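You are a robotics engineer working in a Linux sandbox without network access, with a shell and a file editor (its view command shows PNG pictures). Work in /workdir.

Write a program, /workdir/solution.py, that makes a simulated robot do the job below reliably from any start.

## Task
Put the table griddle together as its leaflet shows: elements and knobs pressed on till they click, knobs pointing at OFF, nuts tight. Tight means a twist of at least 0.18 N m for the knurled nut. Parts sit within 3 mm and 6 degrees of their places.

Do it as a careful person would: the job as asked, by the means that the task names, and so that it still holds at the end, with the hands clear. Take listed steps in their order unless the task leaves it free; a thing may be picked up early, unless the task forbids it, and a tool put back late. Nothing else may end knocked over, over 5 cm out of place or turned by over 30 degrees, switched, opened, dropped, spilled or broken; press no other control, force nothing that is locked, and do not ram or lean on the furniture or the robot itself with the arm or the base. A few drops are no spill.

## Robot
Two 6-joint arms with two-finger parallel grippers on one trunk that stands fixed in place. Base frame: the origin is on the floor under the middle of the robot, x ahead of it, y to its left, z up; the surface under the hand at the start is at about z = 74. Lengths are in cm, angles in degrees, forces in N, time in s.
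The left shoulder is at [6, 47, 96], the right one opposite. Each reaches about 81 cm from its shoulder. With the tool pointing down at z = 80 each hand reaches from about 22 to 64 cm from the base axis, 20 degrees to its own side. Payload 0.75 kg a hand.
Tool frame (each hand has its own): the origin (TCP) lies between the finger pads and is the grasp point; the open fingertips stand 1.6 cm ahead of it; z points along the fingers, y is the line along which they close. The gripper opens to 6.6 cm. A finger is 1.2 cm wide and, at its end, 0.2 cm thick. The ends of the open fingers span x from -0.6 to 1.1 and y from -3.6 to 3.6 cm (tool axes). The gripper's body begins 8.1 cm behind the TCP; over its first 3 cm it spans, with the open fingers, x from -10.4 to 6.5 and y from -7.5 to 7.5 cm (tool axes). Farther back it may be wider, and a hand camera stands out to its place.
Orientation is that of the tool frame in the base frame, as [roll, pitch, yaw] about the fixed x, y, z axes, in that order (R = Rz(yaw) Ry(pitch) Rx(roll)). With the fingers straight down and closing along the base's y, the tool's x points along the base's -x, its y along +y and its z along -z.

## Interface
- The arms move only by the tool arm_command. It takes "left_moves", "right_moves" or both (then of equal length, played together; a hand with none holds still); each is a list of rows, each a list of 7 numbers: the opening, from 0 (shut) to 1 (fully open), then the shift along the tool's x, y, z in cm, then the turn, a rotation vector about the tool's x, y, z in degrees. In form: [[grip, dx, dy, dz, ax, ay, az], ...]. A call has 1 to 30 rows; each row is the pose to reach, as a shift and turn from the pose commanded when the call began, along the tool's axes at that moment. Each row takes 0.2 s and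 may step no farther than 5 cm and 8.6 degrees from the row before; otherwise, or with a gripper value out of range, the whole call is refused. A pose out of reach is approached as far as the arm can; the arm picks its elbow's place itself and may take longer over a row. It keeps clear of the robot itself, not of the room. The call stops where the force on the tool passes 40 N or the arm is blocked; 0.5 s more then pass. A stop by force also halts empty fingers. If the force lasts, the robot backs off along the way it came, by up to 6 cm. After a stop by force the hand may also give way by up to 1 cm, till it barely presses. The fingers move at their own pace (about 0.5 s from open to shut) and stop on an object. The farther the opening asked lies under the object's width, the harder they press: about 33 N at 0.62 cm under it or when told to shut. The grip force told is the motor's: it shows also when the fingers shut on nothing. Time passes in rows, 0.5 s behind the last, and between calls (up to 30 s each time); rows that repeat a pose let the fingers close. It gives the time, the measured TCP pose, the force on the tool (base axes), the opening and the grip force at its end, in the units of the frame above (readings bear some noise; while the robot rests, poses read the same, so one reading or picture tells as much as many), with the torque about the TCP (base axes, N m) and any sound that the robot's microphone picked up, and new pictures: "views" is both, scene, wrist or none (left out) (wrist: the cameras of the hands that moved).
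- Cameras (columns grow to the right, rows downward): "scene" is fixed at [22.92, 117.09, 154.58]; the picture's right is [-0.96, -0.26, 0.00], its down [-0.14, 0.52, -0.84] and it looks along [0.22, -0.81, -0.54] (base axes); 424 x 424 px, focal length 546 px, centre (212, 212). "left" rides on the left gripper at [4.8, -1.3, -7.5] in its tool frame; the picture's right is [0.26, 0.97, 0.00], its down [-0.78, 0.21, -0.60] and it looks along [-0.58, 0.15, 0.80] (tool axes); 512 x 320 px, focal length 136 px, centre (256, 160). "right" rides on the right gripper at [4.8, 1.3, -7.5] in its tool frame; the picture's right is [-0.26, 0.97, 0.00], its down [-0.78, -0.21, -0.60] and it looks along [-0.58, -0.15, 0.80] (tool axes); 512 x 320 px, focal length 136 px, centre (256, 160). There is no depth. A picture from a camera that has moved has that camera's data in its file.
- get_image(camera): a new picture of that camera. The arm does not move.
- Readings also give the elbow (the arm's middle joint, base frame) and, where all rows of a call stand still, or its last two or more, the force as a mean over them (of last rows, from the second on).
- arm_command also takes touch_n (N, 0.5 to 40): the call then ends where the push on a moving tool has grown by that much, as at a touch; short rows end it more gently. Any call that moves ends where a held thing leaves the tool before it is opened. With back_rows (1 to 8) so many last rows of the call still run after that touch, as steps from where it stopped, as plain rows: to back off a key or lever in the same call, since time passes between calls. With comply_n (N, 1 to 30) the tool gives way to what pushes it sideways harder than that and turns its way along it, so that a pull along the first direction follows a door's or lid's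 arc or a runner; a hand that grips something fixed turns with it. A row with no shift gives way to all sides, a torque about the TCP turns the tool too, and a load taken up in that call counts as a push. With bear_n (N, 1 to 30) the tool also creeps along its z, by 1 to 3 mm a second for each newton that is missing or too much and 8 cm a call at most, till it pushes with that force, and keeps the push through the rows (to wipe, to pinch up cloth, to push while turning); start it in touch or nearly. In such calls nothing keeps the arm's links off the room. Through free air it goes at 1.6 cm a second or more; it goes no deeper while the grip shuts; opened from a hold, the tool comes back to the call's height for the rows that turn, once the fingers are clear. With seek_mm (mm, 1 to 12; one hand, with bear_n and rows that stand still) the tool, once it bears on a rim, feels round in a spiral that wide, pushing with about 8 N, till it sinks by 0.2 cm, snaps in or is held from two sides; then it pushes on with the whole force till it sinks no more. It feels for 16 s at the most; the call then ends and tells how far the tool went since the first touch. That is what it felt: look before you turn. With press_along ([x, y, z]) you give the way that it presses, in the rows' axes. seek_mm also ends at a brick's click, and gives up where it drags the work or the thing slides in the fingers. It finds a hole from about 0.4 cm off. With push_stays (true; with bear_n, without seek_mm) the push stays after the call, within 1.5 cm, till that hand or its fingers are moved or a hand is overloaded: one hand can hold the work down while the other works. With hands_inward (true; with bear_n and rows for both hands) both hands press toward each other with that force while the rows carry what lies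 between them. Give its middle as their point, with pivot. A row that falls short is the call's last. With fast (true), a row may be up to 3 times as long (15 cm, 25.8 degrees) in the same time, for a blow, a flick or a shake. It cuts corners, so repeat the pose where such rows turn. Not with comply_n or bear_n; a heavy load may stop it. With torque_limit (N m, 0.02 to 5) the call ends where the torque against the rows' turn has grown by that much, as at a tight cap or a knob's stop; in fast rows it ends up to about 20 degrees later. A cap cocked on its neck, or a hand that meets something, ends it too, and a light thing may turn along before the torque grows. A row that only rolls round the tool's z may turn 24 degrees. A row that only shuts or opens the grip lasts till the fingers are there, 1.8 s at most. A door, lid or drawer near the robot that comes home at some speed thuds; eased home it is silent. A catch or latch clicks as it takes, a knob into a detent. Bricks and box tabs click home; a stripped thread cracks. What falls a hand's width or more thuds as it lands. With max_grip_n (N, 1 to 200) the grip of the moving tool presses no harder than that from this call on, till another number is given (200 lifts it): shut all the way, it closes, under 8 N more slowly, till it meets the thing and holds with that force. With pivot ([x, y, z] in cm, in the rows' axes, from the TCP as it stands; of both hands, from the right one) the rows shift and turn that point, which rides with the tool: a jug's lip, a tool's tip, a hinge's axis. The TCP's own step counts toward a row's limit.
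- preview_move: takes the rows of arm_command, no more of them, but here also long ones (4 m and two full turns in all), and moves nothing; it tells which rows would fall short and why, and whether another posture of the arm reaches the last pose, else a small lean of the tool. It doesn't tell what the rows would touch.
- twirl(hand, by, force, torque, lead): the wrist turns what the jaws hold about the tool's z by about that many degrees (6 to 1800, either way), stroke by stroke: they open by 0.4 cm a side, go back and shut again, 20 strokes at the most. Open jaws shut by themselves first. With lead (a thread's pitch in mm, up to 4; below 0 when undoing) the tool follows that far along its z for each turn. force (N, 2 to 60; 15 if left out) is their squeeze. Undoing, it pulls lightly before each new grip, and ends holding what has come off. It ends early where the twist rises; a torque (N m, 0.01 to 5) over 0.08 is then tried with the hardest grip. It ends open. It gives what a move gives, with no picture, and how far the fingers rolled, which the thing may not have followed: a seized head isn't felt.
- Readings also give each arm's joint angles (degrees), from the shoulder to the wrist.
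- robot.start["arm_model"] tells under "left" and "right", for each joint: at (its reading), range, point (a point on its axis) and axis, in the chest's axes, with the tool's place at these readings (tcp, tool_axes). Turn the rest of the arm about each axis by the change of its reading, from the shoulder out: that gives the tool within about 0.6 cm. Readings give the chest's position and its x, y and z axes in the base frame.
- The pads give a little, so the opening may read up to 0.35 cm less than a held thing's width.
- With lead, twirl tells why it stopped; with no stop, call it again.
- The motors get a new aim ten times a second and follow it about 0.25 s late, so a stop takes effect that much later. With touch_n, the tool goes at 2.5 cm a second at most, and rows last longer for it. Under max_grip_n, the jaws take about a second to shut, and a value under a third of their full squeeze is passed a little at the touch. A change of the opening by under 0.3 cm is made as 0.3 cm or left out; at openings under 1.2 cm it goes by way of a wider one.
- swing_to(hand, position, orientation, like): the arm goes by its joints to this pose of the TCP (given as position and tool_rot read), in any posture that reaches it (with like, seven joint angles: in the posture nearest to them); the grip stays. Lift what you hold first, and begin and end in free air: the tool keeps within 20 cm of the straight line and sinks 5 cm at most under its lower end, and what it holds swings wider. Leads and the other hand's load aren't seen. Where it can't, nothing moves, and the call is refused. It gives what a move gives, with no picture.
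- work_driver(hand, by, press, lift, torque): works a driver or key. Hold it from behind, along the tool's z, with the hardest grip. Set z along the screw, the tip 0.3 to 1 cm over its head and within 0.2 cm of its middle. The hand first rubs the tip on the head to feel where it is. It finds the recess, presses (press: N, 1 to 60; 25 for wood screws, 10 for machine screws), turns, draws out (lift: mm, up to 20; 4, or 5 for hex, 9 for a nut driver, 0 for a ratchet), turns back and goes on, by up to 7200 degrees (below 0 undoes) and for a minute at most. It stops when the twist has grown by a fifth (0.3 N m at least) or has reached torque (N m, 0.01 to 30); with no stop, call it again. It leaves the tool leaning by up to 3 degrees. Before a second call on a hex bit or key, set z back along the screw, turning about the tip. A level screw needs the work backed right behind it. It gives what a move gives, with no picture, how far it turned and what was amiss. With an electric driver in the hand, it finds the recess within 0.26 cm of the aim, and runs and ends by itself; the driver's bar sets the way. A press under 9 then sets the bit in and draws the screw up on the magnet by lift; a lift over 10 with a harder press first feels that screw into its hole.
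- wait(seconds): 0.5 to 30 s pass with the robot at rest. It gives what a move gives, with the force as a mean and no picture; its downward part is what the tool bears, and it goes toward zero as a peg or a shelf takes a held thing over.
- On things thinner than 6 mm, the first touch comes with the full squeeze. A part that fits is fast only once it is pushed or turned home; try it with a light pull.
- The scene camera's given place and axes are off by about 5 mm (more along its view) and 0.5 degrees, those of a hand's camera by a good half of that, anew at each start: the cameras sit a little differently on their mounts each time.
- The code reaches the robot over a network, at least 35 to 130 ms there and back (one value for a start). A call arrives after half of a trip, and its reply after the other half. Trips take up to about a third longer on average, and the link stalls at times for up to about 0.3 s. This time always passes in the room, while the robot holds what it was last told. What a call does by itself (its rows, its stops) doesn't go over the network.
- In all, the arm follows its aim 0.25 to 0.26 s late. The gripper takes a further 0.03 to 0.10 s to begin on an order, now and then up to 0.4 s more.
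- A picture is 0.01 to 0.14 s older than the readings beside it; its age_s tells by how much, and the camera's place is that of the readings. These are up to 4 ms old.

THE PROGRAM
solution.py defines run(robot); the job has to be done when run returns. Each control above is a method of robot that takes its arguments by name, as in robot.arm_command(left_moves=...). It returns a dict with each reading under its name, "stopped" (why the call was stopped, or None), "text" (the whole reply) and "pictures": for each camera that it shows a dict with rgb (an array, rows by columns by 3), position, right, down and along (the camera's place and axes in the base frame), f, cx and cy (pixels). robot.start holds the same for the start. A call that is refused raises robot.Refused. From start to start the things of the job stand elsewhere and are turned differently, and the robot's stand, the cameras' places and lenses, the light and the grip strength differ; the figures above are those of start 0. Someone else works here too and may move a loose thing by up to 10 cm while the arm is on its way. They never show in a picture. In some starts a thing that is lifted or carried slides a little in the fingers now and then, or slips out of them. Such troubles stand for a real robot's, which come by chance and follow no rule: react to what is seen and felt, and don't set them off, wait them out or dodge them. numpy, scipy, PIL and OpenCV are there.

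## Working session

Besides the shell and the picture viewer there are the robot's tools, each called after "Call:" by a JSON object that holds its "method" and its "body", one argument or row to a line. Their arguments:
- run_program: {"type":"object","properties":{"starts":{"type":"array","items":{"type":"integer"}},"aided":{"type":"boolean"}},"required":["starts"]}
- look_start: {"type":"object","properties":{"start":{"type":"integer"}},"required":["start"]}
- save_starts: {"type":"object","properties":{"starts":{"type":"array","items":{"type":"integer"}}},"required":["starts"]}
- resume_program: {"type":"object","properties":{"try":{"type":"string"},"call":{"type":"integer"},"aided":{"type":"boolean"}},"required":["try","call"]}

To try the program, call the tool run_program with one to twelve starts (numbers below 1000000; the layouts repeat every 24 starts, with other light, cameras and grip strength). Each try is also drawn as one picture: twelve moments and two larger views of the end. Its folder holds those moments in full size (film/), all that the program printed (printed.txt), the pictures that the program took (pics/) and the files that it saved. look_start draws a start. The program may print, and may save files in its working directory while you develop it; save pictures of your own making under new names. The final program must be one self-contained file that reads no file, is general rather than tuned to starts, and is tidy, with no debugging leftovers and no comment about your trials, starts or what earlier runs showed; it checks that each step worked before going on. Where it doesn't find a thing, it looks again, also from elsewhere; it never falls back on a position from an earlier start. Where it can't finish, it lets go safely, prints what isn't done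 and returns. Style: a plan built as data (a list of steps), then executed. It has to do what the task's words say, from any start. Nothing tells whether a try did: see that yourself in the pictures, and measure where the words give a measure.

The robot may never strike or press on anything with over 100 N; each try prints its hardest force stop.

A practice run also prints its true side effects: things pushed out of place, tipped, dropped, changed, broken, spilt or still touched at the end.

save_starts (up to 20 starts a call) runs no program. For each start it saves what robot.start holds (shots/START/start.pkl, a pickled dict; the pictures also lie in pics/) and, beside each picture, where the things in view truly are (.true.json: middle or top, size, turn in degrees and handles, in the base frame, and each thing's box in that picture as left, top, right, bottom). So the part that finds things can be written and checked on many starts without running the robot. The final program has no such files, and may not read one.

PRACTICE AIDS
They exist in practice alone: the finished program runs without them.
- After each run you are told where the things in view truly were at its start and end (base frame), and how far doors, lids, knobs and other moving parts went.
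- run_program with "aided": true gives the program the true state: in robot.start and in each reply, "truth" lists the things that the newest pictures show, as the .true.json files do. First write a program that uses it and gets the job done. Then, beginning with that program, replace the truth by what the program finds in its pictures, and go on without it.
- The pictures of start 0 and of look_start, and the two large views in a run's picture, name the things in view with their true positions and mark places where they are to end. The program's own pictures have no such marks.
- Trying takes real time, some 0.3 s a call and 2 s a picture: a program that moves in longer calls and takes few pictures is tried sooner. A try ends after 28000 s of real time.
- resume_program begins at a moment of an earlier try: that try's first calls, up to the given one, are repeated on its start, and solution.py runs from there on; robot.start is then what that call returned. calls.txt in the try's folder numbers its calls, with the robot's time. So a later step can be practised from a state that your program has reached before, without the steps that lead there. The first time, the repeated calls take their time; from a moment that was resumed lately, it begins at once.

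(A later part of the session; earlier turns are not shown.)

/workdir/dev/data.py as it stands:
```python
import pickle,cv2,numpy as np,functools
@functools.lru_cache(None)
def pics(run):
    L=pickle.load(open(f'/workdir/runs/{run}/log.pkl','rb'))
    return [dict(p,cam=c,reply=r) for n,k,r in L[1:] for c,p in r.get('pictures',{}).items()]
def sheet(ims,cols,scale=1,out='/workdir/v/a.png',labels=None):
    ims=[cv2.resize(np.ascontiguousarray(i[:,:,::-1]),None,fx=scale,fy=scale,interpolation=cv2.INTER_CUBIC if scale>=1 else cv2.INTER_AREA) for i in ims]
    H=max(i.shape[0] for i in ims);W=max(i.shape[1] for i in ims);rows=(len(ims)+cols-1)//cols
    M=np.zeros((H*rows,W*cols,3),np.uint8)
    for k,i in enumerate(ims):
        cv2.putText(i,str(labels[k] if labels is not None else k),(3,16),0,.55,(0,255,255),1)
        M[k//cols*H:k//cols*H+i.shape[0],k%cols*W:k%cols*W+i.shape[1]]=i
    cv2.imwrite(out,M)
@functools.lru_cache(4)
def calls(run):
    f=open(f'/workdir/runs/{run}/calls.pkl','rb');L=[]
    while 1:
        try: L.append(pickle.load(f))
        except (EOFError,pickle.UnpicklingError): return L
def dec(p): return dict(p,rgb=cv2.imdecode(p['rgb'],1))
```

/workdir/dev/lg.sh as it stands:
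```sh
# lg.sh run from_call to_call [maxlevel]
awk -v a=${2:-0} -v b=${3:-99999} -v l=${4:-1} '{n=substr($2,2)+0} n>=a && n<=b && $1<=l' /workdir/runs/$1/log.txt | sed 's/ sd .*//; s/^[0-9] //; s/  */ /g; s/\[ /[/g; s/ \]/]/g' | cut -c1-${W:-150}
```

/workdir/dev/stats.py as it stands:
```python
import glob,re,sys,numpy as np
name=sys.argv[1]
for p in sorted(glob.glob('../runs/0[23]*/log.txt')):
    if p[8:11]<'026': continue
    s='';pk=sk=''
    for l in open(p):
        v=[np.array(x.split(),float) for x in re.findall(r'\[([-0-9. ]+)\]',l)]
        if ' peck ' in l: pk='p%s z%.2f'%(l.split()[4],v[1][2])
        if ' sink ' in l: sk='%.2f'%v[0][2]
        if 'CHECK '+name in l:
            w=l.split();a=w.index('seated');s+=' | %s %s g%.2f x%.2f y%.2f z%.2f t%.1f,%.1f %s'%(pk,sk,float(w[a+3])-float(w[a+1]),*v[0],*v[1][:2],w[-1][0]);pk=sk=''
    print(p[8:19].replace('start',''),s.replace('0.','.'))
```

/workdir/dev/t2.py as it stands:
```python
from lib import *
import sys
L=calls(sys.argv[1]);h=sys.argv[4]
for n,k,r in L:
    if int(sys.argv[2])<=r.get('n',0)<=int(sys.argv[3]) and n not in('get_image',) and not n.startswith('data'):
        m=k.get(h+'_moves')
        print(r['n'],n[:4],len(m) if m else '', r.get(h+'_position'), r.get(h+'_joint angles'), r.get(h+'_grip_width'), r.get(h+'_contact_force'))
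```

```bash
cd /workdir/dev; python t2.py 035_start69 278 292 right | cut -c1-200; echo; python t2.py 035_start69 252 264 right | cut -c1-200; W=190 sh lg.sh 035_start69 236 256 2 | tail -12; python stats.py 'ceramic rest' | tail -60 | cut -c1-150
```

```text
278 arm_ 10 [42.28, -11.16, 78.48] [37.1, 39.0, 0.0, 89.2, 28.5, 44.8, 93.7] 1.3 [0.0, -0.1, 2.4]
280 arm_ 14 [42.62, -10.87, 78.04] [37.3, 39.9, 0.0, 88.5, 28.4, 43.9, 93.8] 1.3 [-2.9, -2.7, 12.7]
281 arm_ 14 [42.37, -10.98, 77.99] [37.3, 39.6, 0.0, 89.2, 28.7, 43.7, 93.4] 1.3 [-4.7, -6.2, 15.7]
282 arm_ 2 [42.37, -10.98, 77.99] [37.3, 39.7, 0.0, 89.2, 28.7, 43.7, 93.4] 1.3 [-3.3, -5.3, 15.6]
283 arm_ 4 [42.37, -10.98, 78.0] [37.3, 39.6, 0.0, 89.2, 28.8, 43.7, 93.3] 1.3 [-1.5, -2.1, 12.6]
284 arm_ 18 [42.36, -11.0, 78.0] [37.2, 39.7, 0.0, 89.1, 28.8, 43.9, 93.4] 1.3 [-0.4, -0.8, 9.3]
285 arm_ 4 [42.37, -11.0, 77.99] [37.2, 39.7, 0.0, 89.1, 29.0, 43.9, 93.4] 1.3 [-0.9, -1.1, 14.1]
286 arm_ 13 [42.37, -11.0, 77.97] [37.1, 39.8, 0.0, 88.9, 29.0, 44.2, 93.2] 1.3 [-0.5, -1.5, 15.3]
287 arm_ 2 [42.34, -11.0, 78.01] [37.2, 39.8, 0.0, 88.9, 28.9, 44.4, 93.5] 1.3 [0.1, -0.6, -0.3]
288 arm_ 2 [42.57, -10.91, 78.12] [37.1, 39.8, 0.0, 88.7, 29.1, 44.1, 93.1] 1.87 [1.8, 1.5, -0.5]
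289 arm_ 7 [42.52, -10.96, 82.18] [37.0, 35.3, 0.0, 87.8, 26.8, 49.3, 96.8] 1.87 [0.7, -0.1, -3.1]
290 arm_ 2 [42.56, -10.93, 82.4] [37.0, 35.1, 0.0, 87.8, 26.8, 49.3, 96.8] 6.59 [4.2, 2.4, -2.5]
292 arm_ 22 [44.22, -7.9, 83.78] [46.6, 44.9, 0.0, 63.2, -2.7, 69.7, 2.7] 1.3 [-0.8, -1.8, 1.5]

253 arm_ 14 [39.06, 2.0, 78.53] [52.3, 51.2, 0.0, 63.7, 14.0, 52.2, -59.3] 1.3 [-2.2, -3.2, 7.3]
254 arm_ 14 [38.88, 1.93, 78.26] [52.5, 51.2, 0.0, 64.2, 13.8, 51.8, -58.9] 1.3 [-3.9, -5.8, 7.1]
255 arm_ 2 [38.88, 1.93, 78.26] [52.5, 51.2, 0.0, 64.1, 13.8, 51.9, -58.9] 1.3 [-4.2, -6.6, 6.9]
256 arm_ 4 [38.89, 1.93, 78.26] [52.4, 51.2, 0.0, 64.1, 13.9, 51.9, -59.0] 1.3 [1.4, 2.4, 8.0]
257 arm_ 18 [38.9, 1.9, 78.25] [52.4, 51.3, 0.0, 64.0, 13.8, 52.0, -58.9] 1.3 [1.8, 2.5, 9.8]
258 arm_ 4 [38.9, 1.89, 78.25] [52.4, 51.2, 0.0, 64.0, 13.9, 52.0, -59.0] 1.3 [-0.9, -1.9, 10.9]
259 arm_ 13 [38.9, 1.88, 78.24] [52.4, 51.3, 0.0, 63.9, 13.9, 52.2, -59.0] 1.3 [-0.3, 0.1, 13.8]
260 arm_ 2 [38.85, 1.88, 78.3] [52.4, 51.3, 0.0, 63.8, 13.8, 52.6, -59.0] 1.3 [-3.2, -4.2, -0.4]
261 arm_ 2 [39.12, 1.86, 78.37] [52.2, 51.3, 0.0, 63.7, 13.9, 52.3, -59.4] 1.87 [2.9, 3.3, -0.7]
262 arm_ 7 [39.06, 1.82, 82.26] [52.3, 47.8, 0.0, 62.5, 12.8, 57.2, -57.7] 1.87 [0.1, 0.9, -2.1]
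263 arm_ 2 [39.1, 1.98, 82.64] [52.3, 47.7, 0.0, 61.9, 12.9, 57.7, -57.8] 6.59 [4.7, 5.1, -3.1]
[239 400s] choose 0.95 [(1.5, 'right'), (3.6, 'right')]
[239 400s] pick ceramic rest right [59.54 -27.3 74.] lean 18.0 skew 0 [15.69 52.83 65.64 16.93 52.13 -71.21]
[241 403s] measure ceramic rest q 0.8 share 1.0 surprise 1.14 [-0.02 -0.1 0.11 -0.36 -0.12 -0.48]
[243 406s] measure ceramic rest q 0.74 share 1.0 surprise 1.45 [0.02 0.01 0.06 -0.4 -0.31 0.19]
[246 414s] gripped 1.3 of 1.4 [-0.05 -0.06 -0.06 -0.01 -0.04 -0.06]
[248 416s] measure ceramic rest q 0.61 share 0.57 surprise 0.71 [0.05 -0.02 -0. 0.21 -0.42 -0.12]
[250 422s] measure ceramic rest q 0.64 share 0.54 surprise 2.51 [-0.03 -0. 0.11 -0.72 1.22 -0.73]
[250 422s] measure base q 0.74 share 0.36 surprise 1.48 [-0.08 0.22 -0.02 0.3 -0.24 -0.15]
[252 425s] measure ceramic rest q 0.68 share 0.56 surprise 0.48 [0.04 -0. 0.02 0.06 -0.32 0.17]
[252 425s] measure base q 0.68 share 0.24 surprise 1.15 [0.02 0. -0.04 0.37 -0.25 -0.02]
[253 428s] peck 0 offset [0. 0.] at [0.14 0.16 0.38 0.44 -0.25 0.11] sunk 0.22 of 0.34
[254 432s] peck 1 offset [-0.08 0.07] at [-0.04 0.08 0.11 0.19 -0.21 -0.08] sunk 0.49 of 0.34
026_44  | p0 z-.08 -.08 g.02 x-.13 y.01 z-.14 t2.8,-3.1 F | p0 z-.06 -.06 g.02 x.07 y.01 z-.09 t-2.1,.2 T
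026_45 
026_46  | p0 z-.02 -.02 g.07 x.12 y.02 z-.34 t-1.4,3.6 T | p0 z.07 .07 g.04 x-.07 y.03 z-.30 t-.7,1.5 T
026_47  | p0 z.03 .03 g.01 x.01 y-.02 z-.08 t.8,-.6 T | p0 z-.01 -.01 g.01 x.02 y.05 z-.12 t2.0,.2 T
027_44 
027_45 
027_46  | p0 z.13 .13 g.01 x-.08 y.02 z-.09 t-.3,.0 T | p0 z-.06 -.06 g.01 x-.08 y-.00 z-.05 t-2.1,-.2 T
027_47  | p0 z.05 .05 g.01 x.02 y-.04 z-.14 t-.3,-.3 T | p0 z-.12 -.12 g.00 x-.01 y.04 z-.13 t1.7,.6 T
028_44  | p1 z.07 .07 g.01 x-.08 y-.01 z-.01 t1.0,1.4 T | p0 z-.14 -.14 g.01 x-.04 y-.03 z-.03 t-2.1,-.2 T
028_45  | p0 z-.08 -.08 g.02 x.00 y-.05 z-.17 t-2.4,-.7 T | p0 z-.10 -.10 g-.14 x-.24 y-1.51 z-.40 t2.5,-2.1 F
028_46  | p0 z-.07 -.07 g.03 x-.16 y.04 z-.33 t-.1,2.2 F | p0 z.15 .15 g-.01 x.02 y.00 z-.25 t-.0,-3.9 T
028_47  | p0 z-.08 -.08 g.02 x-.08 y-.06 z-.26 t-.3,-5.4 F | p0 z.02 .02 g.00 x.07 y.00 z.07 t.6,-1.3 T
029_48  | p0 z.06 .06 g.02 x.04 y-.01 z-.05 t-1.2,.5 T | p0 z-.08 -.08 g.01 x-.02 y.05 z-.02 t-.7,3.4 T
029_49  | p0 z.39 .38 g.00 x-.03 y.01 z-.00 t1.8,.3 T | p0 z.05 .05 g.02 x-.09 y-.01 z.04 t1.4,1.5 T
029_50  | p0 z.05 .05 g.06 x-.13 y-.05 z-.30 t.1,4.5 F |   g.02 x-.07 y-.07 z-.21 t-2.8,-1.4 T | p0 z.05 .05 g.05 x-.08 y-.05 z-.21 t-.3,-4.2 F |   g.
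029_51  | p0 z-.11 -.11 g.03 x.07 y-.06 z-.29 t-.8,-1.2 T | p0 z-.04 -.04 g.01 x-.02 y-.00 z-.25 t-.1,1.3 T
030_48  | p1 z.09 .10 g.01 x.01 y-.02 z.00 t-1.1,.8 T | p0 z.15 .10 g.02 x.05 y.09 z-.12 t1.5,2.6 T
030_49  | p0 z.19 .05 g.01 x-.07 y.03 z.01 t1.0,1.1 T | p0 z.02 -.02 g.04 x.10 y-.06 z.16 t-1.6,-4.2 T
030_52  | p0 z.17 .11 g.03 x.03 y-.03 z-.21 t.3,-.6 T | p0 z.14 .10 g.02 x.06 y-.01 z-.18 t.9,-.3 T
030_59  | p1 z-.10 -.09 g.08 x.21 y.03 z-.27 t-1.9,-1.1 T | p1 z-.06 -.08 g.01 x-.02 y-.02 z.04 t-1.3,-.2 T
031_53  | p1 z-.05 -.07 g.02 x.09 y-.05 z-.14 t-1.6,-.4 T | p0 z.15 .11 g.01 x.06 y.07 z-.10 t1.2,2.7 T
031_54  | p1 z-.06 -.07 g-.01 x-.13 y.00 z-.02 t.3,-4.7 T | p0 z.03 .02 g.00 x-.04 y-.01 z.04 t-1.2,1.1 T
031_55  | p0 z.24 .24 g.01 x.06 y-.02 z-.07 t-.8,.2 T | p0 z.09 .09 g.02 x.08 y-.03 z-.09 t-.7,.3 T
031_56  | p0 z-.02 -.02 g.01 x-.11 y-.03 z-.22 t-.4,4.5 F | p0 z.11 .03 g.01 x.04 y-.03 z-.11 t-2.0,-.4 T
032_57  | p1 z-.11 -.11 g.01 x.04 y-.04 z.16 t-2.3,1.1 T | p0 z-.14 -.19 g.03 x.10 y-.04 z-.19 t-.6,-.7 T
032_58  | p0 z-.02 -.02 g.03 x-.13 y-.03 z-.19 t-.9,5.5 F | p0 z-.13 -.13 g.00 x-.30 y-.03 z-.21 t-.0,2.3 F
032_60  | p1 z-.10 -.09 g-.02 x.04 y-.04 z-.28 t-.7,2.8 T | p0 z.20 .19 g.00 x.07 y-.02 z-.02 t-.6,.1 T
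032_61  | p0 z-.09 -.09 g-.02 x-.13 y-.02 z.04 t-.8,-1.7 T | p0 z.01 -.02 g.00 x.06 y.06 z-.09 t3.2,4.4 T
033_62  | p11 z.32 .24 g.15 x.47 y-.01 z.25 t-4.8,-4.0 F |   g.10 x.52 y.01 z.21 t1.3,-2.6 F |   g.01 x.51 y.01 z.17 t1.3,-3.4 F |   g.11 x.50 y-.01 z
033_63  | p0 z.04 .00 g.01 x.01 y-.04 z.01 t-3.0,.7 T | p0 z.08 .05 g.01 x.05 y-.02 z-.04 t-1.9,.5 T
033_64  | p0 z.07 .07 g.01 x.02 y-.02 z-.08 t-.7,.4 T | p0 z.07 .09 g.02 x-.05 y.04 z-.03 t2.6,-.5 T
033_65  | p0 z.08 .02 g.05 x.03 y-.02 z-.11 t-.2,.3 T | p0 z-.13 -.13 g.02 x-.08 y.04 z-.22 t.3,.5 T
034_75  | p0 z.17 .15 g.01 x-.13 y.05 z.07 t2.0,1.2 T | p0 z.00 -.01 g.07 x.12 y.10 z.02 t2.2,2.4 T
034_82  | p1 z.15 .11 g.00 x-.15 y.01 z.08 t-.7,1.1 T | p0 z.19 .15 g.00 x-.12 y.01 z.02 t-.3,1.1 T
034_86  | p9 z.29 .18 g.02 x-.11 y-.01 z-.02 t-2.7,.0 T | p0 z.27 .14 g.01 x-.03 y.03 z-.05 t1.3,.6 T
034_89  | p1 z.15 .07 g.02 x-.19 y.01 z-.14 t.9,3.6 F |   g.02 x.02 y-.04 z-.24 t.4,-.9 T | p0 z.02 .02 g.02 x.00 y.04 z-.00 t2.6,-.9 T
035_66  | p0 z.00 .02 g.02 x.04 y-.05 z-.16 t-1.9,-.4 T | p1 z.25 .02 g.03 x-.10 y.01 z-.12 t.8,-2.7 T
035_67  | p0 z-.02 -.10 g.00 x-.10 y-.02 z-.09 t-.6,4.4 T | p0 z-.03 -.04 g.00 x-.03 y-.03 z-.10 t-1.3,.1 T
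035_68  | p0 z-.11 -.13 g.00 x.05 y.01 z-.07 t-.7,-.3 T | p0 z-.09 -.10 g.00 x-.05 y-.01 z-.05 t.5,.3 T
035_69  | p1 z.11 .10 g.00 x.06 y-.02 z-.05 t-.8,-.2 T | p1 z.24 .23 g.48 x.07 y.05 z-.12 t-24.1,.5 F |   g.07 x.08 y.18 z.05 t-5.5,-1.9 F |   g.01 x.
035_70  | p0 z.01 -.02 g.01 x.02 y.01 z-.05 t1.5,-.3 T | p0 z-.15 -.15 g.01 x.05 y-.00 z.19 t-1.2,-2.4 T
035_71  | p0 z.03 .02 g.00 x-.08 y-.00 z-.01 t1.0,.4 T | p0 z.08 .09 g-.01 x.05 y-.07 z-.32 t-1.2,-2.9 T
035_72  | p1 z.17 .08 g.01 x.06 y.06 z.19 t1.1,.7 T | p1 z.18 .11 g.01 x.07 y.09 z-.08 t1.9,-.1 T
035_73  | p0 z.22 .07 g.02 x-.03 y.01 z-.12 t.5,.1 T | p0 z.06 -.25 g.01 x-.04 y-.02 z-.16 t.9,-1.6 T
```

```bash
cd /workdir/dev/src; cat b_shape.py c_hand.py c_parts.py
```

```text
# --------------------------------------------------------------------------------------
# Shapes: the edges that a thing shows in a picture, and the solids that hide them.
# --------------------------------------------------------------------------------------

DARK, EITHER, BRIGHT, LIT = -1, 0, 1, 2  # lit is bright, except in the shade


class Shape:
    """Edge samples and solids. An edge's tone says how its inner (left) side looks."""

    def __init__(self, tone=EITHER, step=0.25):
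        self.tone, self.step = tone, step
        self.samples = np.zeros((0, 9))
        self.boxes = np.zeros((0, 2, 3))
        self.cylinders = []

    def add(self, points, tangents, tone, weight, radius=0.0):
        rest = np.tile([radius, tone, weight], (len(points), 1))
        tangents = np.broadcast_to(unit(tangents), points.shape)
        self.samples = np.vstack([self.samples, np.hstack([points, tangents, rest])])

    def line(self, a, b, tone=EITHER, weight=1.0, radius=0.0):
        a, b = np.array(a, float), np.array(b, float)
        count = max(1, int(norm(b - a) / self.step + 0.27))
        along = (np.arange(count)[:, None] + 0.8) / (count + 0.6)
        self.add(a + along * (b - a), b - a, tone, weight, radius)

    def rect(self, x0, x1, y0, y1, z, tone=EITHER, weight=1.0):
        corners = [(x0, y0, z), (x1, y0, z), (x1, y1, z), (x0, y1, z)]
        for k in range(4):
            self.line(corners[k - 1], corners[k], tone, weight)

    def ring(self, x, y, z, radius, tone=EITHER, weight=1.0):
        count = max(10, int(2 * np.pi * radius / self.step))
        angle = np.arange(count) * 2 * np.pi / count
        cos, sin = np.cos(angle), np.sin(angle)
        points = np.c_[x + radius * cos, y + radius * sin, np.full(count, z)]
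        self.add(points, np.c_[-sin, cos, 0 * cos], tone, weight)

    def tube(self, a, b, radius, tone=EITHER, weight=1.0):
        self.line(a, b, tone, weight, radius)
        self.line(b, a, tone, weight, radius)

    def solid(self, x0, x1, y0, y1, z0, z1):
        box = np.sort([[x0, y0, z0], [x1, y1, z1]], axis=0)
        self.boxes = np.concatenate([self.boxes, box[None]])

    def box(self, x0, x1, y0, y1, z0, z1, foot=0.5):
        self.solid(x0, x1, y0, y1, z0, z1)
        self.rect(x0, x1, y0, y1, z1)
        if foot:
            self.rect(x0, x1, y0, y1, z0, weight=foot)
        for x, y in itertools.product((x0, x1), (y0, y1)):
            self.line((x, y, z0), (x, y, z1))

    def cylinder(self, x, y, radius, z0, z1, tone=EITHER, weight=1.0, foot=0.5, chamfer=0.0):
        self.cylinders.append((x, y, radius, z0, z1))
        self.ring(x, y, z1, radius - chamfer, weight=weight)
        if foot:
            self.ring(x, y, z0, radius, tone, weight * foot)
        self.tube((x, y, z0), (x, y, z1 - chamfer), radius, tone, weight)

    def hulls(self):
        """The corners of each solid."""
        circle = np.exp(np.arange(12) * 1j * np.pi / 6)
        return ([np.array(list(itertools.product(*box.T))) for box in self.boxes]
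                + [np.array([(x + radius * c.real, y + radius * c.imag, z)
                             for c in circle for z in heights])
                   for x, y, radius, *heights in self.cylinders])

    def hides(self, eye, points, margin=-0.015, reach=1.0):
        """Whether the solids, grown by a margin, cut the sight lines from eye to points."""
        rays = (points - eye + 1e-7).astype(np.float32)
        hidden = np.zeros(len(points), bool)
        if len(self.boxes):
            low = (self.boxes[:, 0] - margin - eye).astype(np.float32)
            high = (self.boxes[:, 1] + margin - eye).astype(np.float32)
            enter, leave = np.float32(0), np.float32(reach)
            for k in range(3):
                a, b = low[:, k, None] / rays[:, k], high[:, k, None] / rays[:, k]
                enter = np.maximum(enter, np.minimum(a, b))
                leave = np.minimum(leave, np.maximum(a, b))
            hidden |= (enter < leave).any(axis=0)
        for x, y, radius, z0, z1 in self.cylinders:
            start = eye[:2] - (x, y)
            length = (rays[:, :2] ** 2).sum(axis=1) + 1e-9
            middle = -(rays[:, :2] @ start) / length
            half = middle ** 2 - (start @ start - (radius + margin) ** 2) / length
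            half = np.sqrt(np.maximum(half, 0))
            a, b = (z0 - margin - eye[2]) / rays[:, 2], (z1 + margin - eye[2]) / rays[:, 2]
            enter = np.maximum(np.maximum(middle - half, np.minimum(a, b)), 0)
            hidden |= enter < np.minimum(np.minimum(middle + half, np.maximum(a, b)), reach)
        return hidden

    def seen_from(self, eye, shaded=False):
        """Points, tangents, tones and weights of the edges in sight."""
        points, tangents = self.samples[:, :3], self.samples[:, 3:6]
        radii, tones, weights = self.samples[:, 6:].T
        left = unit(np.cross(eye - points, tangents))
        points = points - left * radii[:, None]
        keep = ~self.hides(eye, points)
        points, tangents, left = points[keep], tangents[keep], left[keep]
        tones, weights = np.where(tones == LIT, not shaded, tones)[keep], weights[keep]
        if self.tone == EITHER:
            return points, tangents, tones, weights
        side = (self.hides(eye, points + 0.07 * left, 0, 9).astype(int)
                - self.hides(eye, points - 0.07 * left, 0, 9))
        crease = (side == 0) & (tones == EITHER)
        tones = np.where(tones == EITHER, side * (EITHER if shaded else self.tone), tones)
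        return points, tangents, tones, np.where(crease, 0.5, 1.0) * weights
# --------------------------------------------------------------------------------------
# The gripper's own shape, in the tool frame.
# --------------------------------------------------------------------------------------

TIP, OPEN, EMPTY = 1.55, 6.6, 0.08
BITE = np.array([0.25, 0.0, 1.0])
TIPS = np.array([(-0.4, 0, TIP), (0.9, 0, TIP)])
DOWN = turn(y=180)
BODY_POINTS = np.array([(x, y, z + min(x + 4, 0) / 5) for x in np.linspace(-10.9, 6.5, 11)
                        for y in np.linspace(-7.5, 7.5, 10) for z in (-8.1, -12.0)
                        if (abs(x) < 4 or abs(y) < 3) and (z > -9 or not -10 < x < 6)])


def on_finger(side, width, points):
    """Tool frame points from (x, distance behind the finger's inner face, z)."""
    x, depth, z = np.array(points, float).T
    return np.c_[x, side * (width / 2 + 0.162 - 0.1 * z + depth), z]


@lru_cache(100)
def finger_points(width):
    """Points on the outside of both fingers."""
    points = []
    for back in (0, 0.5, 1.0, 1.6, 2.3, 3.1, 4.0, 5.2, 6.7):
        depth = np.interp(back, (0, 1, 2, 3, 4.5, 7), (0.2, 0.55, 0.9, 1.2, 1.75, 2.9))
        low, high = min(-0.07 - 0.36 * back, -0.6), 3.0 if back > 6 else 0.9 + 0.2 * back
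        points += [(x, 0, TIP - back) for x in (low, high)]
        points += [(x, depth, TIP - back) for x in np.linspace(low, high, 3 if back < 2 else 5)]
    return np.vstack([on_finger(side, width, points) for side in (-1, 1)])


def finger_shape(width, sides=(-1, 1)):
    """The finger edges that the hand's camera sees; of the given sides, the inner face too."""
    shape = Shape(step=0.2)
    for side in (-1, 1):
        edges = [((0.95, 0.289, 1.3), (1.81, 1.71, -2.95), DARK, 1)]
        if side in sides:
            edges += [((-2.59, 0, -5.45), (-0.07, 0, TIP), DARK, 1),
                      ((-0.07, 0, TIP), (0.8, 0, TIP), DARK, 2),
                      ((0.286, 0, -0.224), (-1.873, 0, -6.25), EITHER, 1),
                      ((0.286, 0, -0.224), (1.24, 0, -4.95), EITHER, 1)]
        for a, b, tone, weight in edges:
            shape.line(*on_finger(side, width, (a, b)[::-side]), tone, weight)
    return shape


FINGER_HULLS = (
    [(-0.07, 0, TIP), (0.9, 0, TIP), (0.9, 0.22, TIP), (-2.8, 0, -6), (2.4, 0, -6),
     (2.43, 2.73, -6), (-2.0, 2.73, -6)],
    [(x, depth, z) for depth in (0, 2.9) for x, z in
     ((1.95, -3.7), (2.8, -4.7), (3.0, -5.2), (2.9, -6.0), (2.7, -9), (-2, -9), (-2.6, -5.5))])


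def finger_mask(picture, mount, width):
    """The pixels that the fingers cover."""
    mask = np.zeros(picture.covered.shape, np.uint8)
    for side, hull in itertools.product((-1, 1), FINGER_HULLS):
        pixels = picture.project(carry(inverse(mount), on_finger(side, width, hull)))
        cv2.fillConvexPoly(mask, cv2.convexHull(pixels.astype(np.int32)), 1)
    return cv2.dilate(mask, np.ones((5, 5), np.uint8)) > 0


def finger_fit(picture, mount, width, sigma):
    """Fits the tool's pose in its camera's frame to the fingers in the picture."""
    sides = (-1, 1) if width > 5 else (-np.sign(mount[1, 3]),)
    doubt = moved_spread(mount, spread(0.2, 0.2, 0.45, 0.2, 0.2, 0.2)) * sigma ** 2
    return locate(picture, finger_shape(width, sides), inverse(mount), doubt)
# --------------------------------------------------------------------------------------
# The griddle's parts. Each has its origin under its middle; the base's y runs to its rear.
# --------------------------------------------------------------------------------------

TABLE = 74.0
DECK, LEDGE, WELL, BRACKET, GROOVE, SOCKET, FLOOR = 5.8, 5.2, 4.4, 4.4, 4.4, 3.4, 2.25
BAY, MIDDLE, STUD = 6.305, 2.05, 16.0
SPINDLES = ((2.1, -7.55), (-3.7, -7.55), (-9.5, -7.55))


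def base_shape():
    shape = Shape(step=0.3)
    shape.rect(-14.1, 14.1, -9.85, 9.85, DECK)
    shape.rect(-14.1, 14.1, -9.85, 9.85, 1.6, BRIGHT)
    shape.rect(-12.6, 12.6, -4.255, 8.35, DECK)
    shape.rect(-12.6, 12.6, -3.65, 6.745, FLOOR, weight=0.5)
    shape.rect(-12.58, 12.58, 8.93, 9.28, DECK, DARK)
    shape.rect(7.31, 12.67, -8.845, -5.245, DECK)
    shape.rect(7.31, 12.67, -8.845, -5.245, WELL, weight=0.5)
    for solid in ((-14.1, 14.1, -9.85, 9.85, 1.6, FLOOR), (-14.1, 14.1, -9.85, -4.255, 1.6, WELL),
                  (-14.1, 7.31, -9.85, -4.255, 1.6, DECK), (6, 14.1, -9.85, -8.845, 1.6, DECK),
                  (6, 14.1, -5.245, -4.255, 1.6, DECK), (12.67, 14.1, -9.85, -4.255, 1.6, DECK),
                  (-14.1, 14.1, 8.35, 9.85, 1.6, DECK), (-14.1, 14.1, 6.745, 9.85, 1.6, LEDGE),
                  (-14.1, 14.1, -4.8, -3.65, 1.6, LEDGE), (-0.107, 0.107, -4.255, 8.35, 1.6, 5.74)):
        shape.solid(*solid)
    for y in (-3.65, 6.745):
        shape.line((-12.6, y, LEDGE), (12.6, y, LEDGE))
    for side in (-1, 1):
        bay = side * BAY
        shape.solid(side * 12.6, side * 14.1, -5.0, 9.85, 1.6, DECK)
        shape.line((side * 0.107, -4.255, 5.74), (side * 0.107, 8.35, 5.74))
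        shape.rect(*sorted((side * 13.17, side * 13.54)), -4.02, 8.12, DECK, DARK)
        shape.rect(bay - 3.65, bay + 3.65, -2.5, -0.68, 2.8, weight=0.3)
        shape.rect(bay - 3.83, bay + 3.83, -2.69, -0.49, 2.8, weight=0.3)
        shape.box(bay - 1.88, bay + 1.88, 4.06, 6.23, FLOOR, SOCKET)
        shape.rect(bay - 0.35, bay + 0.35, 7.2, 7.9, LEDGE, DARK, 2)
        for end in (-1, 1):
            shape.cylinder(bay + end * 0.9, 5.155, 0.23, SOCKET, 4.05, DARK, 0.6, 1)
            shape.cylinder(side * STUD, MIDDLE + end * 3.2, 0.29, BRACKET, 5.1, weight=0.5)
        shape.cylinder(side * STUD, MIDDLE, 0.3, BRACKET, 6.9, weight=0.5)
        shape.solid(side * 14.1, side * 17.55, -2.7, 6.8, 4.1, BRACKET)
        shape.line((side * 17.55, -2.7, BRACKET), (side * 17.55, 6.8, BRACKET))
        for y in (-2.7, 6.8):
            shape.line((side * 14.1, y, BRACKET), (side * 17.55, y, BRACKET))
    for x, y in SPINDLES:
        shape.ring(x, y, 5.9, 0.915, DARK, 2)
        shape.rect(x - 0.13, x + 0.13, -5.7, -5.2, DECK, DARK)
        shape.cylinder(x, y, 0.3, DECK, 6.78, weight=0.5)
    return shape


def slab_shape(x, y, height, tone=EITHER, holes=(), hole_tone=EITHER, step=0.25):
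    shape = Shape(tone, step)
    shape.box(-x, x, -y, y, 0, height, foot=1 if tone else 0.5)
    for hole in holes:
        shape.ring(0, hole, height, 0.345, hole_tone, 1.5)
    return shape


def plate_shape(ribbed):
    shape = slab_shape(6.145, 6.225, 0.58, DARK, (5.52,), step=0.3)
    shape.box(-1.68, 1.68, -5.98, -5.4, 0.58, 2.6)
    for x in np.arange(-4, 5) * 1.263 if ribbed else ():
        shape.tube((x, -4.2, 0.66), (x, 4.2, 0.66), 0.08, weight=0.1)
    return shape


def element_shape():
    """The origin is under the middle of the plug."""
    shape = slab_shape(1.8, 0.98, 1.47, DARK, step=0.3)
    corners = np.array([(1.305, -0.98), (1.305, -2.016), (4.016, -2.016), (4.016, -8.043),
                        (1.406, -8.043), (1.406, -3.824), (0, -3.824)])
    path = [corners[0]]
    for a, b, c, radius in zip(corners, corners[1:], corners[2:], (0.54,) + 4 * (0.854,)):
        path += [b + radius * (unit(a - b) * (1 - np.sin(angle)) + unit(c - b) * (1 - np.cos(angle)))
                 for angle in np.linspace(0, np.pi / 2, 4)]
    for side in (-1, 1):
        shape.ring(side * 0.9, 0, 1.47, 0.274)
        for a, b in zip(path, path[1:] + [corners[-1]]):
            shape.tube((side * a[0], a[1], 0.317), (side * b[0], b[1], 0.317), 0.3, DARK, 0.6)
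        for a, b in zip(corners, corners[1:]):
            grow = 0.2 - 0.6 * np.abs(unit(b - a))
            low, high = np.minimum(a, b) - grow, np.maximum(a, b) + grow
            shape.solid(side * low[0], side * high[0], low[1], high[1], 0.12, 0.52)
    return shape


def pin_shape():
    shape = Shape(step=0.15)
    shape.cylinder(0, 0, 0.78, 1.72, 3.15, foot=1, chamfer=0.12)
    shape.cylinder(0, 0, 0.27, 0.2, 1.72, weight=0.4)
    return shape


def nut_shape():
    shape = Shape(step=0.2)
    shape.cylinder(0, 0, 1.25, 0, 1.3)
    shape.ring(0, 0, 1.3, 0.304, DARK, 2)
    return shape


def guard_shape(half):
    shape = Shape(step=0.3)
    shape.solid(-half, half, -0.13, 0.13, 0, 6.2)
    for side in (-1, 1):
        ends = np.array([(side * (half - 0.8), side * 0.135, 6.2),
                         (side * (0.8 - half), side * 0.135, 6.2)])
        shape.line(*ends, BRIGHT)
        shape.line(*(ends * (1, 1, 0)))
        for x in (-half, half):
            shape.line((x, side * 0.135, 0.3), (x, side * 0.135, 5.4))
    return shape


def cup_shape():
    shape = slab_shape(2.6, 1.7, 2.8, DARK, step=0.2)
    shape.rect(-2.34, 2.34, -1.44, 1.44, 2.8)
    return shape


def knob_shape():
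    """The pointer lies along y."""
    shape = Shape(DARK, 0.2)
    shape.cylinder(0, 0, 1.7, 0, 0.9, foot=1)
    shape.box(-0.45, 0.45, -1.565, 1.565, 0.9, 2.33)
    shape.rect(-0.157, 0.157, 0.27, 1.47, 2.4, BRIGHT, 2)
    return shape


RACK_FLOOR = 0.6
RACK_SLOTS = (("long guard", 0.0, 1.6), ("short guard", -7.7, -1.6), ("short guard", 7.7, -1.6))


def rack_shape():
    """The wooden rack, with the top edges of the guards that stand in it."""
    shape = slab_shape(14.33, 2.98, 2.03, step=0.4)
    for name, x, y in RACK_SLOTS:
        half = 11.7 if name == "long guard" else 5.2
        shape.tube((x - half, y, 6.75), (x + half, y, 6.75), 0.14, BRIGHT, 0.5)
    return shape


def leaflet_shape():
    """The stand that holds the leaflet; it leans back along x."""
    shape = Shape(step=1.0)
    corners = [(0, -21, 0), (15, -21, 26), (15, 21, 26), (0, 21, 0)]
    for k in range(4):
        shape.line(corners[k - 1], corners[k])
    for x in range(15):
        shape.solid(x + 0.1, 16, -20.9, 20.9, 0, (x + 1) * 26 / 15)
    return shape


def table_shape():
    """The table's front edge and left end, from the corner where they meet."""
    shape = Shape(step=1.0)
    shape.line((0, 0, 0), (0, -80, 0))
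    shape.line((50, 0, 0), (0, 0, 0))
    return shape
```

```bash
cd /workdir/dev/src; cat d_vision.py; cat ../lib.py | head -80
```

```text
# --------------------------------------------------------------------------------------
# Vision: fitting shapes to the edges in a picture.
# --------------------------------------------------------------------------------------

DIRECTIONS = 16
EDGE_LEVEL = 4.0


def sample(image, pixels):
    """Bilinear samples at pixel positions of shape (rows, columns, 2)."""
    return cv2.remap(image, (pixels - 0.5).astype(np.float32), None, cv2.INTER_LINEAR,
                     borderMode=cv2.BORDER_REPLICATE)


def restored(rgb):
    """A picture brought to a standard brightness and, as far as it goes, sharpness."""
    grey = rgb.mean(axis=2)
    soft = cv2.GaussianBlur(grey, (0, 0), 1.5)
    slope, soft_slope = (np.hypot(*np.gradient(image)) + 1e-3 for image in (grey, soft))
    edges = cv2.Canny(soft.astype(np.uint8), 20, 40) > 0
    if edges.sum() < 100:
        return rgb
    edges &= soft_slope >= np.percentile(soft_slope[edges], 75)
    variance = 1.5 ** 2 / max(np.median(slope[edges] / soft_slope[edges]) ** 2 - 1, 1.0)
    passed = np.exp(-2 * np.pi ** 2 * max(variance - 0.5, 0) * np.fft.fftfreq(15) ** 2)
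    passed = np.outer(passed, passed)
    kernel = np.fft.fftshift(np.fft.ifft2(passed / (passed ** 2 + 0.03)).real)
    gain = np.clip(150 / np.percentile(grey, 75), 0.9, 1.8)
    return np.maximum(cv2.filter2D(rgb, -1, gain * kernel / kernel.sum()), 0)


class Picture:
    """A camera picture, with its camera's pose as read and maps of its edges."""

    def __init__(self, data):
        self.rgb = restored(np.asarray(data["rgb"], np.float32))
        self.focal, self.centre = float(data["f"]), np.array([data["cx"], data["cy"]], float)
        self.size = np.array(self.rgb.shape[1::-1])
        self.pose = shift(*data["position"])
        axes = np.array([data["right"], data["down"], data["along"]]).T
        self.pose[:3, :3] = Rotation.from_matrix(axes).as_matrix()
        self.covered = np.zeros(self.rgb.shape[:2], bool)
        self.maps = {}

    def project(self, points):
        """Pixel positions of points in the camera's frame."""
        return points[..., :2] / np.maximum(points[..., 2:], 0.1) * self.focal + self.centre

    def rays(self, pixels):
        plane = (np.asarray(pixels, float) - self.centre) / self.focal
        return np.concatenate([plane, np.ones_like(plane[..., :1])], axis=-1)

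    def shows(self, pixels, border=3):
        inside = ((pixels > border) & (pixels < self.size - border)).all(axis=-1)
        index = np.clip(pixels, 0, self.size - 1).astype(int)
        return inside & ~self.covered[index[..., 1], index[..., 0]]

    def hues(self, points):
        """How much more red than blue it is at those of some points that it shows from nearby."""
        ahead = carry(inverse(self.pose), points)
        pixels = self.project(ahead)
        red, _, blue = np.log(sample(self.rgb, pixels[None])[0].clip(0) + 8).T
        return (red - blue)[self.shows(pixels) & (np.linalg.norm(ahead, axis=1) < 45)]

    def thin_edges(self):
        """Rows, columns, strengths (0 to 1) and gradient directions of the edge pixels."""
        if "thin" not in self.maps:
            smooth = cv2.GaussianBlur(self.rgb, (0, 0), 0.6)
            dx, dy = (cv2.Sobel(smooth, cv2.CV_32F, *order).astype(np.int16)
                      for order in ((1, 0), (0, 1)))
            rows, cols = np.nonzero((cv2.Canny(dx, dy, 14, 20, L2gradient=True) > 0)
                                    & ~self.covered)
            dx, dy = dx[rows, cols] / 8, dy[rows, cols] / 8
            pick = np.arange(len(rows)), np.argmax(dx * dx + dy * dy, axis=1)
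            size = np.hypot(dx[pick], dy[pick]) - 1.2
            self.maps["thin"] = rows, cols, size / (size + EDGE_LEVEL), np.arctan2(dy, dx)[pick]
        return self.maps["thin"]

    def forget(self):
        """Frees the memory that the edge maps take."""
        self.maps = {key: value for key, value in self.maps.items() if key == "thin"}

    def edge_map(self, cell):
        """Edge strength by direction, first signed and then unsigned, in square cells."""
        if cell not in self.maps:
            rows, cols, strength, angle = self.thin_edges()
            width, height = -(-self.size // cell)
            nearest = np.round(angle / (2 * np.pi) * DIRECTIONS).astype(int)
            stack = np.zeros((DIRECTIONS * 3 // 2, height, width), np.float32)
            for way in (nearest - 1, nearest, nearest + 1):
                match = np.cos(angle - way * 2 * np.pi / DIRECTIONS) ** 8
                np.add.at(stack, (way % DIRECTIONS, rows // cell, cols // cell),
                          strength * match * 2.5 / cell)
            for way in range(DIRECTIONS):
                stack[way] = np.minimum(cv2.GaussianBlur(stack[way], (5, 5), 1.0), 0.9)
            half = DIRECTIONS // 2
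            stack[DIRECTIONS:] = np.maximum(stack[:half], stack[half:DIRECTIONS])
            stack = (stack * 255).astype(np.uint8)
            unknown = self.covered[::cell, ::cell].copy()
            unknown[[0, -1]] = unknown[:, [0, -1]] = True
            stack[:, unknown] = 50
            self.maps[cell] = stack
        return self.maps[cell]


class Outline:
    """The edges of a shape as a picture should show them, at a pose in the camera's frame."""

    def __init__(self, picture, shape, pose, others=(), shaded=False):
        self.picture = picture
        seen = shape.seen_from(inverse(pose)[:3, 3], shaded)
        ahead = carry(pose, seen[0])
        keep = (ahead[:, 2] > 1.5) & picture.shows(picture.project(ahead))
        for other, other_pose in others:
            back = inverse(other_pose)
            keep[keep] = ~other.hides(back[:3, 3], carry(back, ahead[keep]), 0.12)
        self.share = seen[3][keep].sum() / max(seen[3].sum(), 1e-9)
        self.points, self.tangents, self.tones, self.weights = (a[keep] for a in seen)
        self.place(pose)

    def place(self, pose):
        """Sets pixels, their normals and how they move with a twist in the shape's frame."""
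        rot, ahead = pose[:3, :3], carry(pose, self.points)
        depth = np.maximum(ahead[:, 2], 0.5)[:, None, None]
        slope = (rot[:2] - ahead[:, :2, None] / depth * rot[2]) * self.picture.focal / depth
        along = unit(np.einsum("nij,nj->ni", slope, self.tangents))
        self.pixels = self.picture.project(ahead)
        self.normals = np.c_[along[:, 1], -along[:, 0]]
        self.motion = np.concatenate([slope, np.cross(self.points[:, None], slope) * RAD], axis=2)

    def channels(self):
        angle = np.arctan2(self.normals[:, 1], self.normals[:, 0]) + np.pi * (self.tones < 0)
        way = np.round(angle / (2 * np.pi) * DIRECTIONS).astype(np.int32) % DIRECTIONS
        return np.where(self.tones == EITHER, DIRECTIONS + way % (DIRECTIONS // 2), way)

    def scores(self, twists, cell, most=220):
        """How well the outline lies on edges after each of many small twists."""
        pick = np.linspace(0, len(self.points) - 1, min(most, len(self.points))).astype(int)
        stack = self.picture.edge_map(cell)
        index = self.channels()[pick]
        for axis in (1, 0):
            length = stack.shape[2 - axis]
            place = twists.astype(np.float32) @ (self.motion[pick, axis].T / cell).astype(np.float32)
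            place += (self.pixels[pick, axis] / cell).astype(np.float32)
            index = index * length + np.clip(place, 0, length - 1).astype(np.int32)
        weights = self.weights[pick] / self.weights[pick].sum() / 255
        return np.einsum("ij,j->i", stack.ravel().take(index), weights.astype(np.float32))

    def nearest_edges(self, width):
        """For each sample, the offset in pixels to the best edge near it, and its strength."""
        steps = np.arange(-np.ceil(2 * width) - 1.5, np.ceil(2 * width) + 1.6, 0.5)
        line = self.pixels[:, None] + steps[:, None] * self.normals[:, None]
        aside = (self.normals[:, ::-1] * (0.9, -0.9))[:, None]
        profile = sum(sample(self.picture.rgb, line + k * aside) for k in (-1, 0, 1)) / 3
        slope = profile[:, 2:] - profile[:, :-2]
        tones = self.tones[:, None, None].astype(np.float32)
        slope = np.where(tones == EITHER, slope, np.maximum(slope * tones, 0))
        size = np.sqrt(np.einsum("ijk,ijk->ij", slope, slope) / 3)
        before, peak, after = size[:, :-2], size[:, 1:-1], size[:, 2:]
        real = (peak >= before) & (peak > after) & (peak > 0.3 * size.max(axis=1)[:, None])
        offsets = steps[2:-2] + 0.25 * (before - after) / np.minimum(before + after - 2 * peak, -1e-6)
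        strength = np.maximum(peak - 1.2, 0) * real
        strength = strength / (strength + EDGE_LEVEL) * np.exp(-0.5 * (offsets / width) ** 2)
        pick = np.arange(len(size)), strength.argmax(axis=1)
        return np.where(strength[pick] > 0, offsets[pick], 0), strength[pick]


@dataclass
class Fit:
    """A shape's pose in the camera's frame, and how well the picture bears it out."""
    pose: np.ndarray
    covariance: np.ndarray
    quality: float = 0.0
    share: float = 0.0
    count: int = 0
    surprise: float = 0.0
    information: np.ndarray = None


def search(outline, covariance, rng, count=1500):
    """Twists within the covariance that lay the outline on edges, the best first."""
    root = np.linalg.cholesky(covariance + 1e-9 * np.eye(6))
    motion = outline.motion.reshape(-1, 6) @ root
    gain, axes = np.linalg.eigh(motion.T @ motion / len(outline.points))
    gain, root = np.sqrt(np.maximum(gain, 1e-6)), root @ axes
    cells = [cell for cell in (4, 4, 2, 2, 1) if cell == 1 or gain[-1] > 1.2 * cell] + [1]
    guesses = rng.normal(size=(2 * count, 6)) * np.clip(gain / cells[0], 0.4, 1.2)
    guesses[0] = 0
    for cell in cells:
        scores = outline.scores(guesses @ root.T, cell) - 0.004 * (guesses ** 2).sum(axis=1)
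        ranked = guesses[np.argsort(-scores)[:250]]
        _, first = np.unique(np.round(ranked * gain / (2.0 * cell)) @ 31.0 ** np.arange(6),
                             return_index=True)
        best = ranked[np.sort(first)[:30]]
        noise = rng.normal(size=(count, 6)) * np.minimum(0.5 * cell / gain, 0.6)
        guesses = np.vstack([best, best[(rng.random(count) ** 2 * len(best)).astype(int)] + noise])
    chosen = [best[0]]
    for guess in best[1:12]:
        if min(norm((guess - other) * gain) for other in chosen) > 2.0:
            chosen.append(guess)
    return np.array(chosen[:3]) @ root.T


def refine(outline, pose, expected, covariance, widths=(1.6, 1.2, 0.9, 0.7, 0.7)):
    """Least squares on the nearest edges, held to the expected pose by its covariance."""
    if len(outline.points) < 8:
        return Fit(expected, covariance)
    prior = np.linalg.inv(covariance + 1e-9 * np.eye(6))
    noise = 0.4 ** 2 * (1 + len(outline.points) / 60)
    for width in widths:
        outline.place(pose)
        offsets, strength = outline.nearest_edges(width)
        slope = np.einsum("ni,nij->nj", outline.normals, outline.motion)
        weighted = slope.T * (strength * outline.weights / noise)
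        information = weighted @ slope
        away = to_twist(inverse(expected) @ pose)
        step = np.linalg.solve(information + prior, weighted @ offsets - prior @ away)
        pose = pose @ from_twist(step)
    return Fit(pose, np.linalg.inv(information + prior),
               float(np.average(strength, weights=outline.weights)), outline.share,
               len(offsets), float(np.sqrt(away @ prior @ away)), information)


def locate(picture, shape, expected, covariance, others=(), shaded=False):
    """Fits a shape near its expected pose. Others are (shape, pose) pairs that may hide it."""
    outline = Outline(picture, shape, expected, others, shaded)
    if len(outline.points) < 8:
        return Fit(expected, covariance)
    fits = []
    for twist in search(outline, covariance, np.random.default_rng(0)):
        pose = expected @ from_twist(twist)
        fits.append(refine(Outline(picture, shape, pose, others, shaded), pose, expected, covariance))
    return max(fits, key=lambda fit: fit.quality - 0.003 * fit.surprise ** 2)


def tint(picture, shape, pose):
    """How much brighter, redder and less blue a thing is than what lies around it."""
    if shape.cylinders:
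        x, y, radius, z0, z1 = shape.cylinders[0]
        low, high = np.array([x - radius, y - radius, z0]), np.array([x + radius, y + radius, z1])
    else:
        low, high = shape.boxes[0]
    parts = np.array(list(itertools.product((0.3, 0.43, 0.57, 0.7), (0.3, 0.5, 0.7), (0.9,))))
    inner = picture.project(carry(pose, low + parts * (high - low)))
    outer = cv2.convexHull(picture.project(carry(pose, shape.samples[:, :3])).astype(np.float32))[:, 0]
    outer = outer + 5 * unit(outer - inner.mean(axis=0))
    colours = [np.median(sample(picture.rgb, pixels[None, picture.shows(pixels)])[0], axis=0)
               if picture.shows(pixels).any() else np.zeros(3) for pixels in (inner, outer)]
    red, green, blue = np.log((colours[0] + 8) / (colours[1] + 8))
    return np.array([green, red - green, green - blue])


class TopView:
    """The edges in some pictures, laid onto level planes over the table, to search for things."""

    def __init__(self, pictures, cell=0.4, low=(14, -66), high=(100, 66)):
        self.pictures, self.cell, self.low = pictures, cell, np.array(low, float)
        axes = [np.arange(a, b, cell) for a, b in zip(low, high)]
        self.grid = np.stack(np.meshgrid(*axes, [TABLE], indexing="ij"), axis=-1)[:, :, 0]
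        self.layers = {}

    @staticmethod
    def sharpness(picture, points):
        """A weight that grows with the pixels that a level patch takes up."""
        ahead = carry(inverse(picture.pose), points)
        density = picture.focal ** 2 * (picture.pose[2, 3] - points[..., 2]) / ahead[..., 2] ** 3
        pixels = picture.project(ahead)
        return np.clip(density, 0, 60) ** 2 * (picture.shows(pixels) & (ahead[..., 2] > 1))

    def layer(self, height):
        """Edge strength by the way along the edge, first bright side left, then either side."""
        if height not in self.layers:
            size = self.grid.shape[:2]
            stack = np.zeros((DIRECTIONS * 3 // 2, *size), np.float32)
            total = sum(self.sharpness(p, self.grid[::2, ::2] + height * UP) for p in self.pictures)
            total = cv2.resize(total.astype(np.float32), size[::-1]) + 1
            for picture in self.pictures:
                rows, cols, strength, angle = picture.thin_edges()
                pixels = np.c_[cols, rows] + 0.5
                rays = picture.rays([pixels, pixels + np.c_[-np.sin(angle), np.cos(angle)]])
                rays = rays @ picture.pose[:3, :3].T
                drop = TABLE + height - picture.pose[2, 3]
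                points, ends = picture.pose[:3, 3] + rays * drop / np.minimum(rays[..., 2:], -0.01)
                cells = np.round((points[:, :2] - self.low) / self.cell).astype(int)
                keep = ((cells >= 0) & (cells < size)).all(axis=1)
                along = (ends - points)[keep]
                amount = (strength[keep] * self.sharpness(picture, points[keep])
                          * np.linalg.norm(along, axis=1) * 2.5 / self.cell)
                angle = np.arctan2(along[:, 1], along[:, 0])
                nearest = np.round(angle / (2 * np.pi) * DIRECTIONS).astype(int)
                for way in (nearest - 1, nearest, nearest + 1):
                    match = np.cos(angle - way * 2 * np.pi / DIRECTIONS) ** 8
                    np.add.at(stack, (way % DIRECTIONS, *cells[keep].T), amount * match)
            for way in range(DIRECTIONS):
                stack[way] = np.minimum(cv2.GaussianBlur(stack[way], (5, 5), 1.0) / total, 0.9)
            half = DIRECTIONS // 2
            stack[DIRECTIONS:] = np.maximum(stack[:half], stack[half:DIRECTIONS])
            for plane in stack:
                plane -= np.minimum(0.8 * cv2.blur(plane, (11, 11)), plane)
            self.layers[height] = (stack * 255).astype(np.uint8)
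        return self.layers[height]

    def scores(self, shape, posture, most=70):
        """How well a shape, turned and raised by the posture, matches at each cell."""
        eye = carry(inverse(posture), 1e3 * UP)
        points, tangents, tones, weights = shape.seen_from(eye)
        points, tangents = carry(posture, points), tangents @ posture[:3, :3].T
        weights = np.cumsum(weights * (np.abs(tangents[:, 2]) < 0.5))
        size, total = self.grid.shape[:2], np.zeros(self.grid.shape[:2], np.uint16)
        for k in np.searchsorted(weights, (np.arange(most) + 0.5) / most * weights[-1]):
            angle = np.arctan2(tangents[k, 1], tangents[k, 0]) + np.pi * (tones[k] < 0)
            way = round(angle / (2 * np.pi) * DIRECTIONS) % DIRECTIONS
            way = DIRECTIONS + way % (DIRECTIONS // 2) if tones[k] == EITHER else way
            steps = np.round(points[k, :2] / self.cell).astype(int)
            source, target = (tuple(slice(max(s, 0), max(n + min(s, 0), 0))
                                    for s, n in zip(sign * steps, size)) for sign in (1, -1))
            total[target] += self.layer(round(points[k, 2] / 0.65) * 0.65)[way][source]
        return total / (255 * most)

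    def guesses(self, shape, span, posture=np.eye(4)):
        """Likely poses of a shape that is turned by half the span at most, the best first."""
        radius = np.linalg.norm(carry(posture, shape.samples[:, :3])[:, :2], axis=1).max()
        turns = int(span * RAD * radius / (1.8 * self.cell)) + 1
        yaws = (np.arange(turns) - turns // 2) * span / turns
        scores = np.array([self.scores(shape, turn(z=yaw) @ posture) for yaw in yaws], np.float32)
        best, choice = scores.max(axis=0), scores.argmax(axis=0)
        peaks = np.argwhere((best == cv2.dilate(best, np.ones((7, 7)))) & (best > 0.08))
        for cell in sorted(map(tuple, peaks), key=lambda cell: -best[cell]):
            yield flat_pose(*self.grid[cell], yaws[choice[cell]]) @ posture, best[cell]
import os,glob
os.environ['OMP_NUM_THREADS']=os.environ['OPENBLAS_NUM_THREADS']='1'
for _f in sorted(glob.glob('/workdir/dev/src/[a-y]_*.py')): exec(compile(open(_f).read(),_f,'exec'))
exec(open("/workdir/dev/rec.py").read())
from data import *
import time
np.set_printoptions(precision=2,suppress=True,linewidth=170)
def draw(pic,items,scale=3,crop=None,gamma=.8):
    im=cv2.resize((255*np.minimum(pic.rgb/255,1)**gamma).astype(np.uint8),None,fx=scale,fy=scale,interpolation=cv2.INTER_CUBIC)
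    for it in items:
        o=Outline(pic,*it)
        for p,t in zip(o.pixels,o.tones):
            x,y=(p*scale-.5).astype(int); im[y:y+2,x:x+2]=(0,255,0) if t==0 else (255,0,0) if t<0 else (0,128,255)
    if crop is not None: x0,y0,x1,y1=[int(max(0,c)*scale) for c in crop]; im=im[y0:y1,x0:x1]
    return im
class Replay:
    """moves return the readings that went with the next recorded picture"""
    def __init__(s,run):
        L=calls(run);fix=lambda r:dict(r,pictures={c:dec(p) for c,p in r.get('pictures',{}).items()})
        s.start=fix(L[0][2]);s.seq=[];last=s.start;s._n=0;s.fix=fix
        for n,k,r in L[1:]:
            if n=='get_image': s.seq.append((last,r))
            elif 'clock' in r: last=r
    def get_image(s,camera): r=s.seq.pop(0)[1];s._n=r.get('n',0);return s.fix(r)
    def arm_command(s,**k): return s.seq[0][0]
    swing_to=arm_command
def topmap(world,extra=(),sc=5):
    im=np.full((75*sc,120*sc,3),40,np.uint8);P=lambda p:np.c_[(60-p[:,1])*sc,(90-p[:,0])*sc].astype(np.int32)
    cv2.polylines(im,[P(carry(world.corner,[(60,0,0),(0,0,0),(0,-120,0)]))],0,(255,255,255))
    for s in SHOULDERS.values():
        for r in (58,68): cv2.circle(im,tuple(P(s[None])[0].tolist()),r*sc,(70,70,120))
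    for t,c in [(t,(200,200,0)) for t in world.things]+[(t,(0,160,255)) for t in extra]:
        for h in t.kind.shape.hulls(): cv2.polylines(im,[cv2.convexHull(P(carry(t.pose,h)))],1,c)
    return im
view=None
def getw(st):
    w=restore(f'/workdir/dev/w/{st}.pkl');return w[0] if isinstance(w,tuple) else w
```

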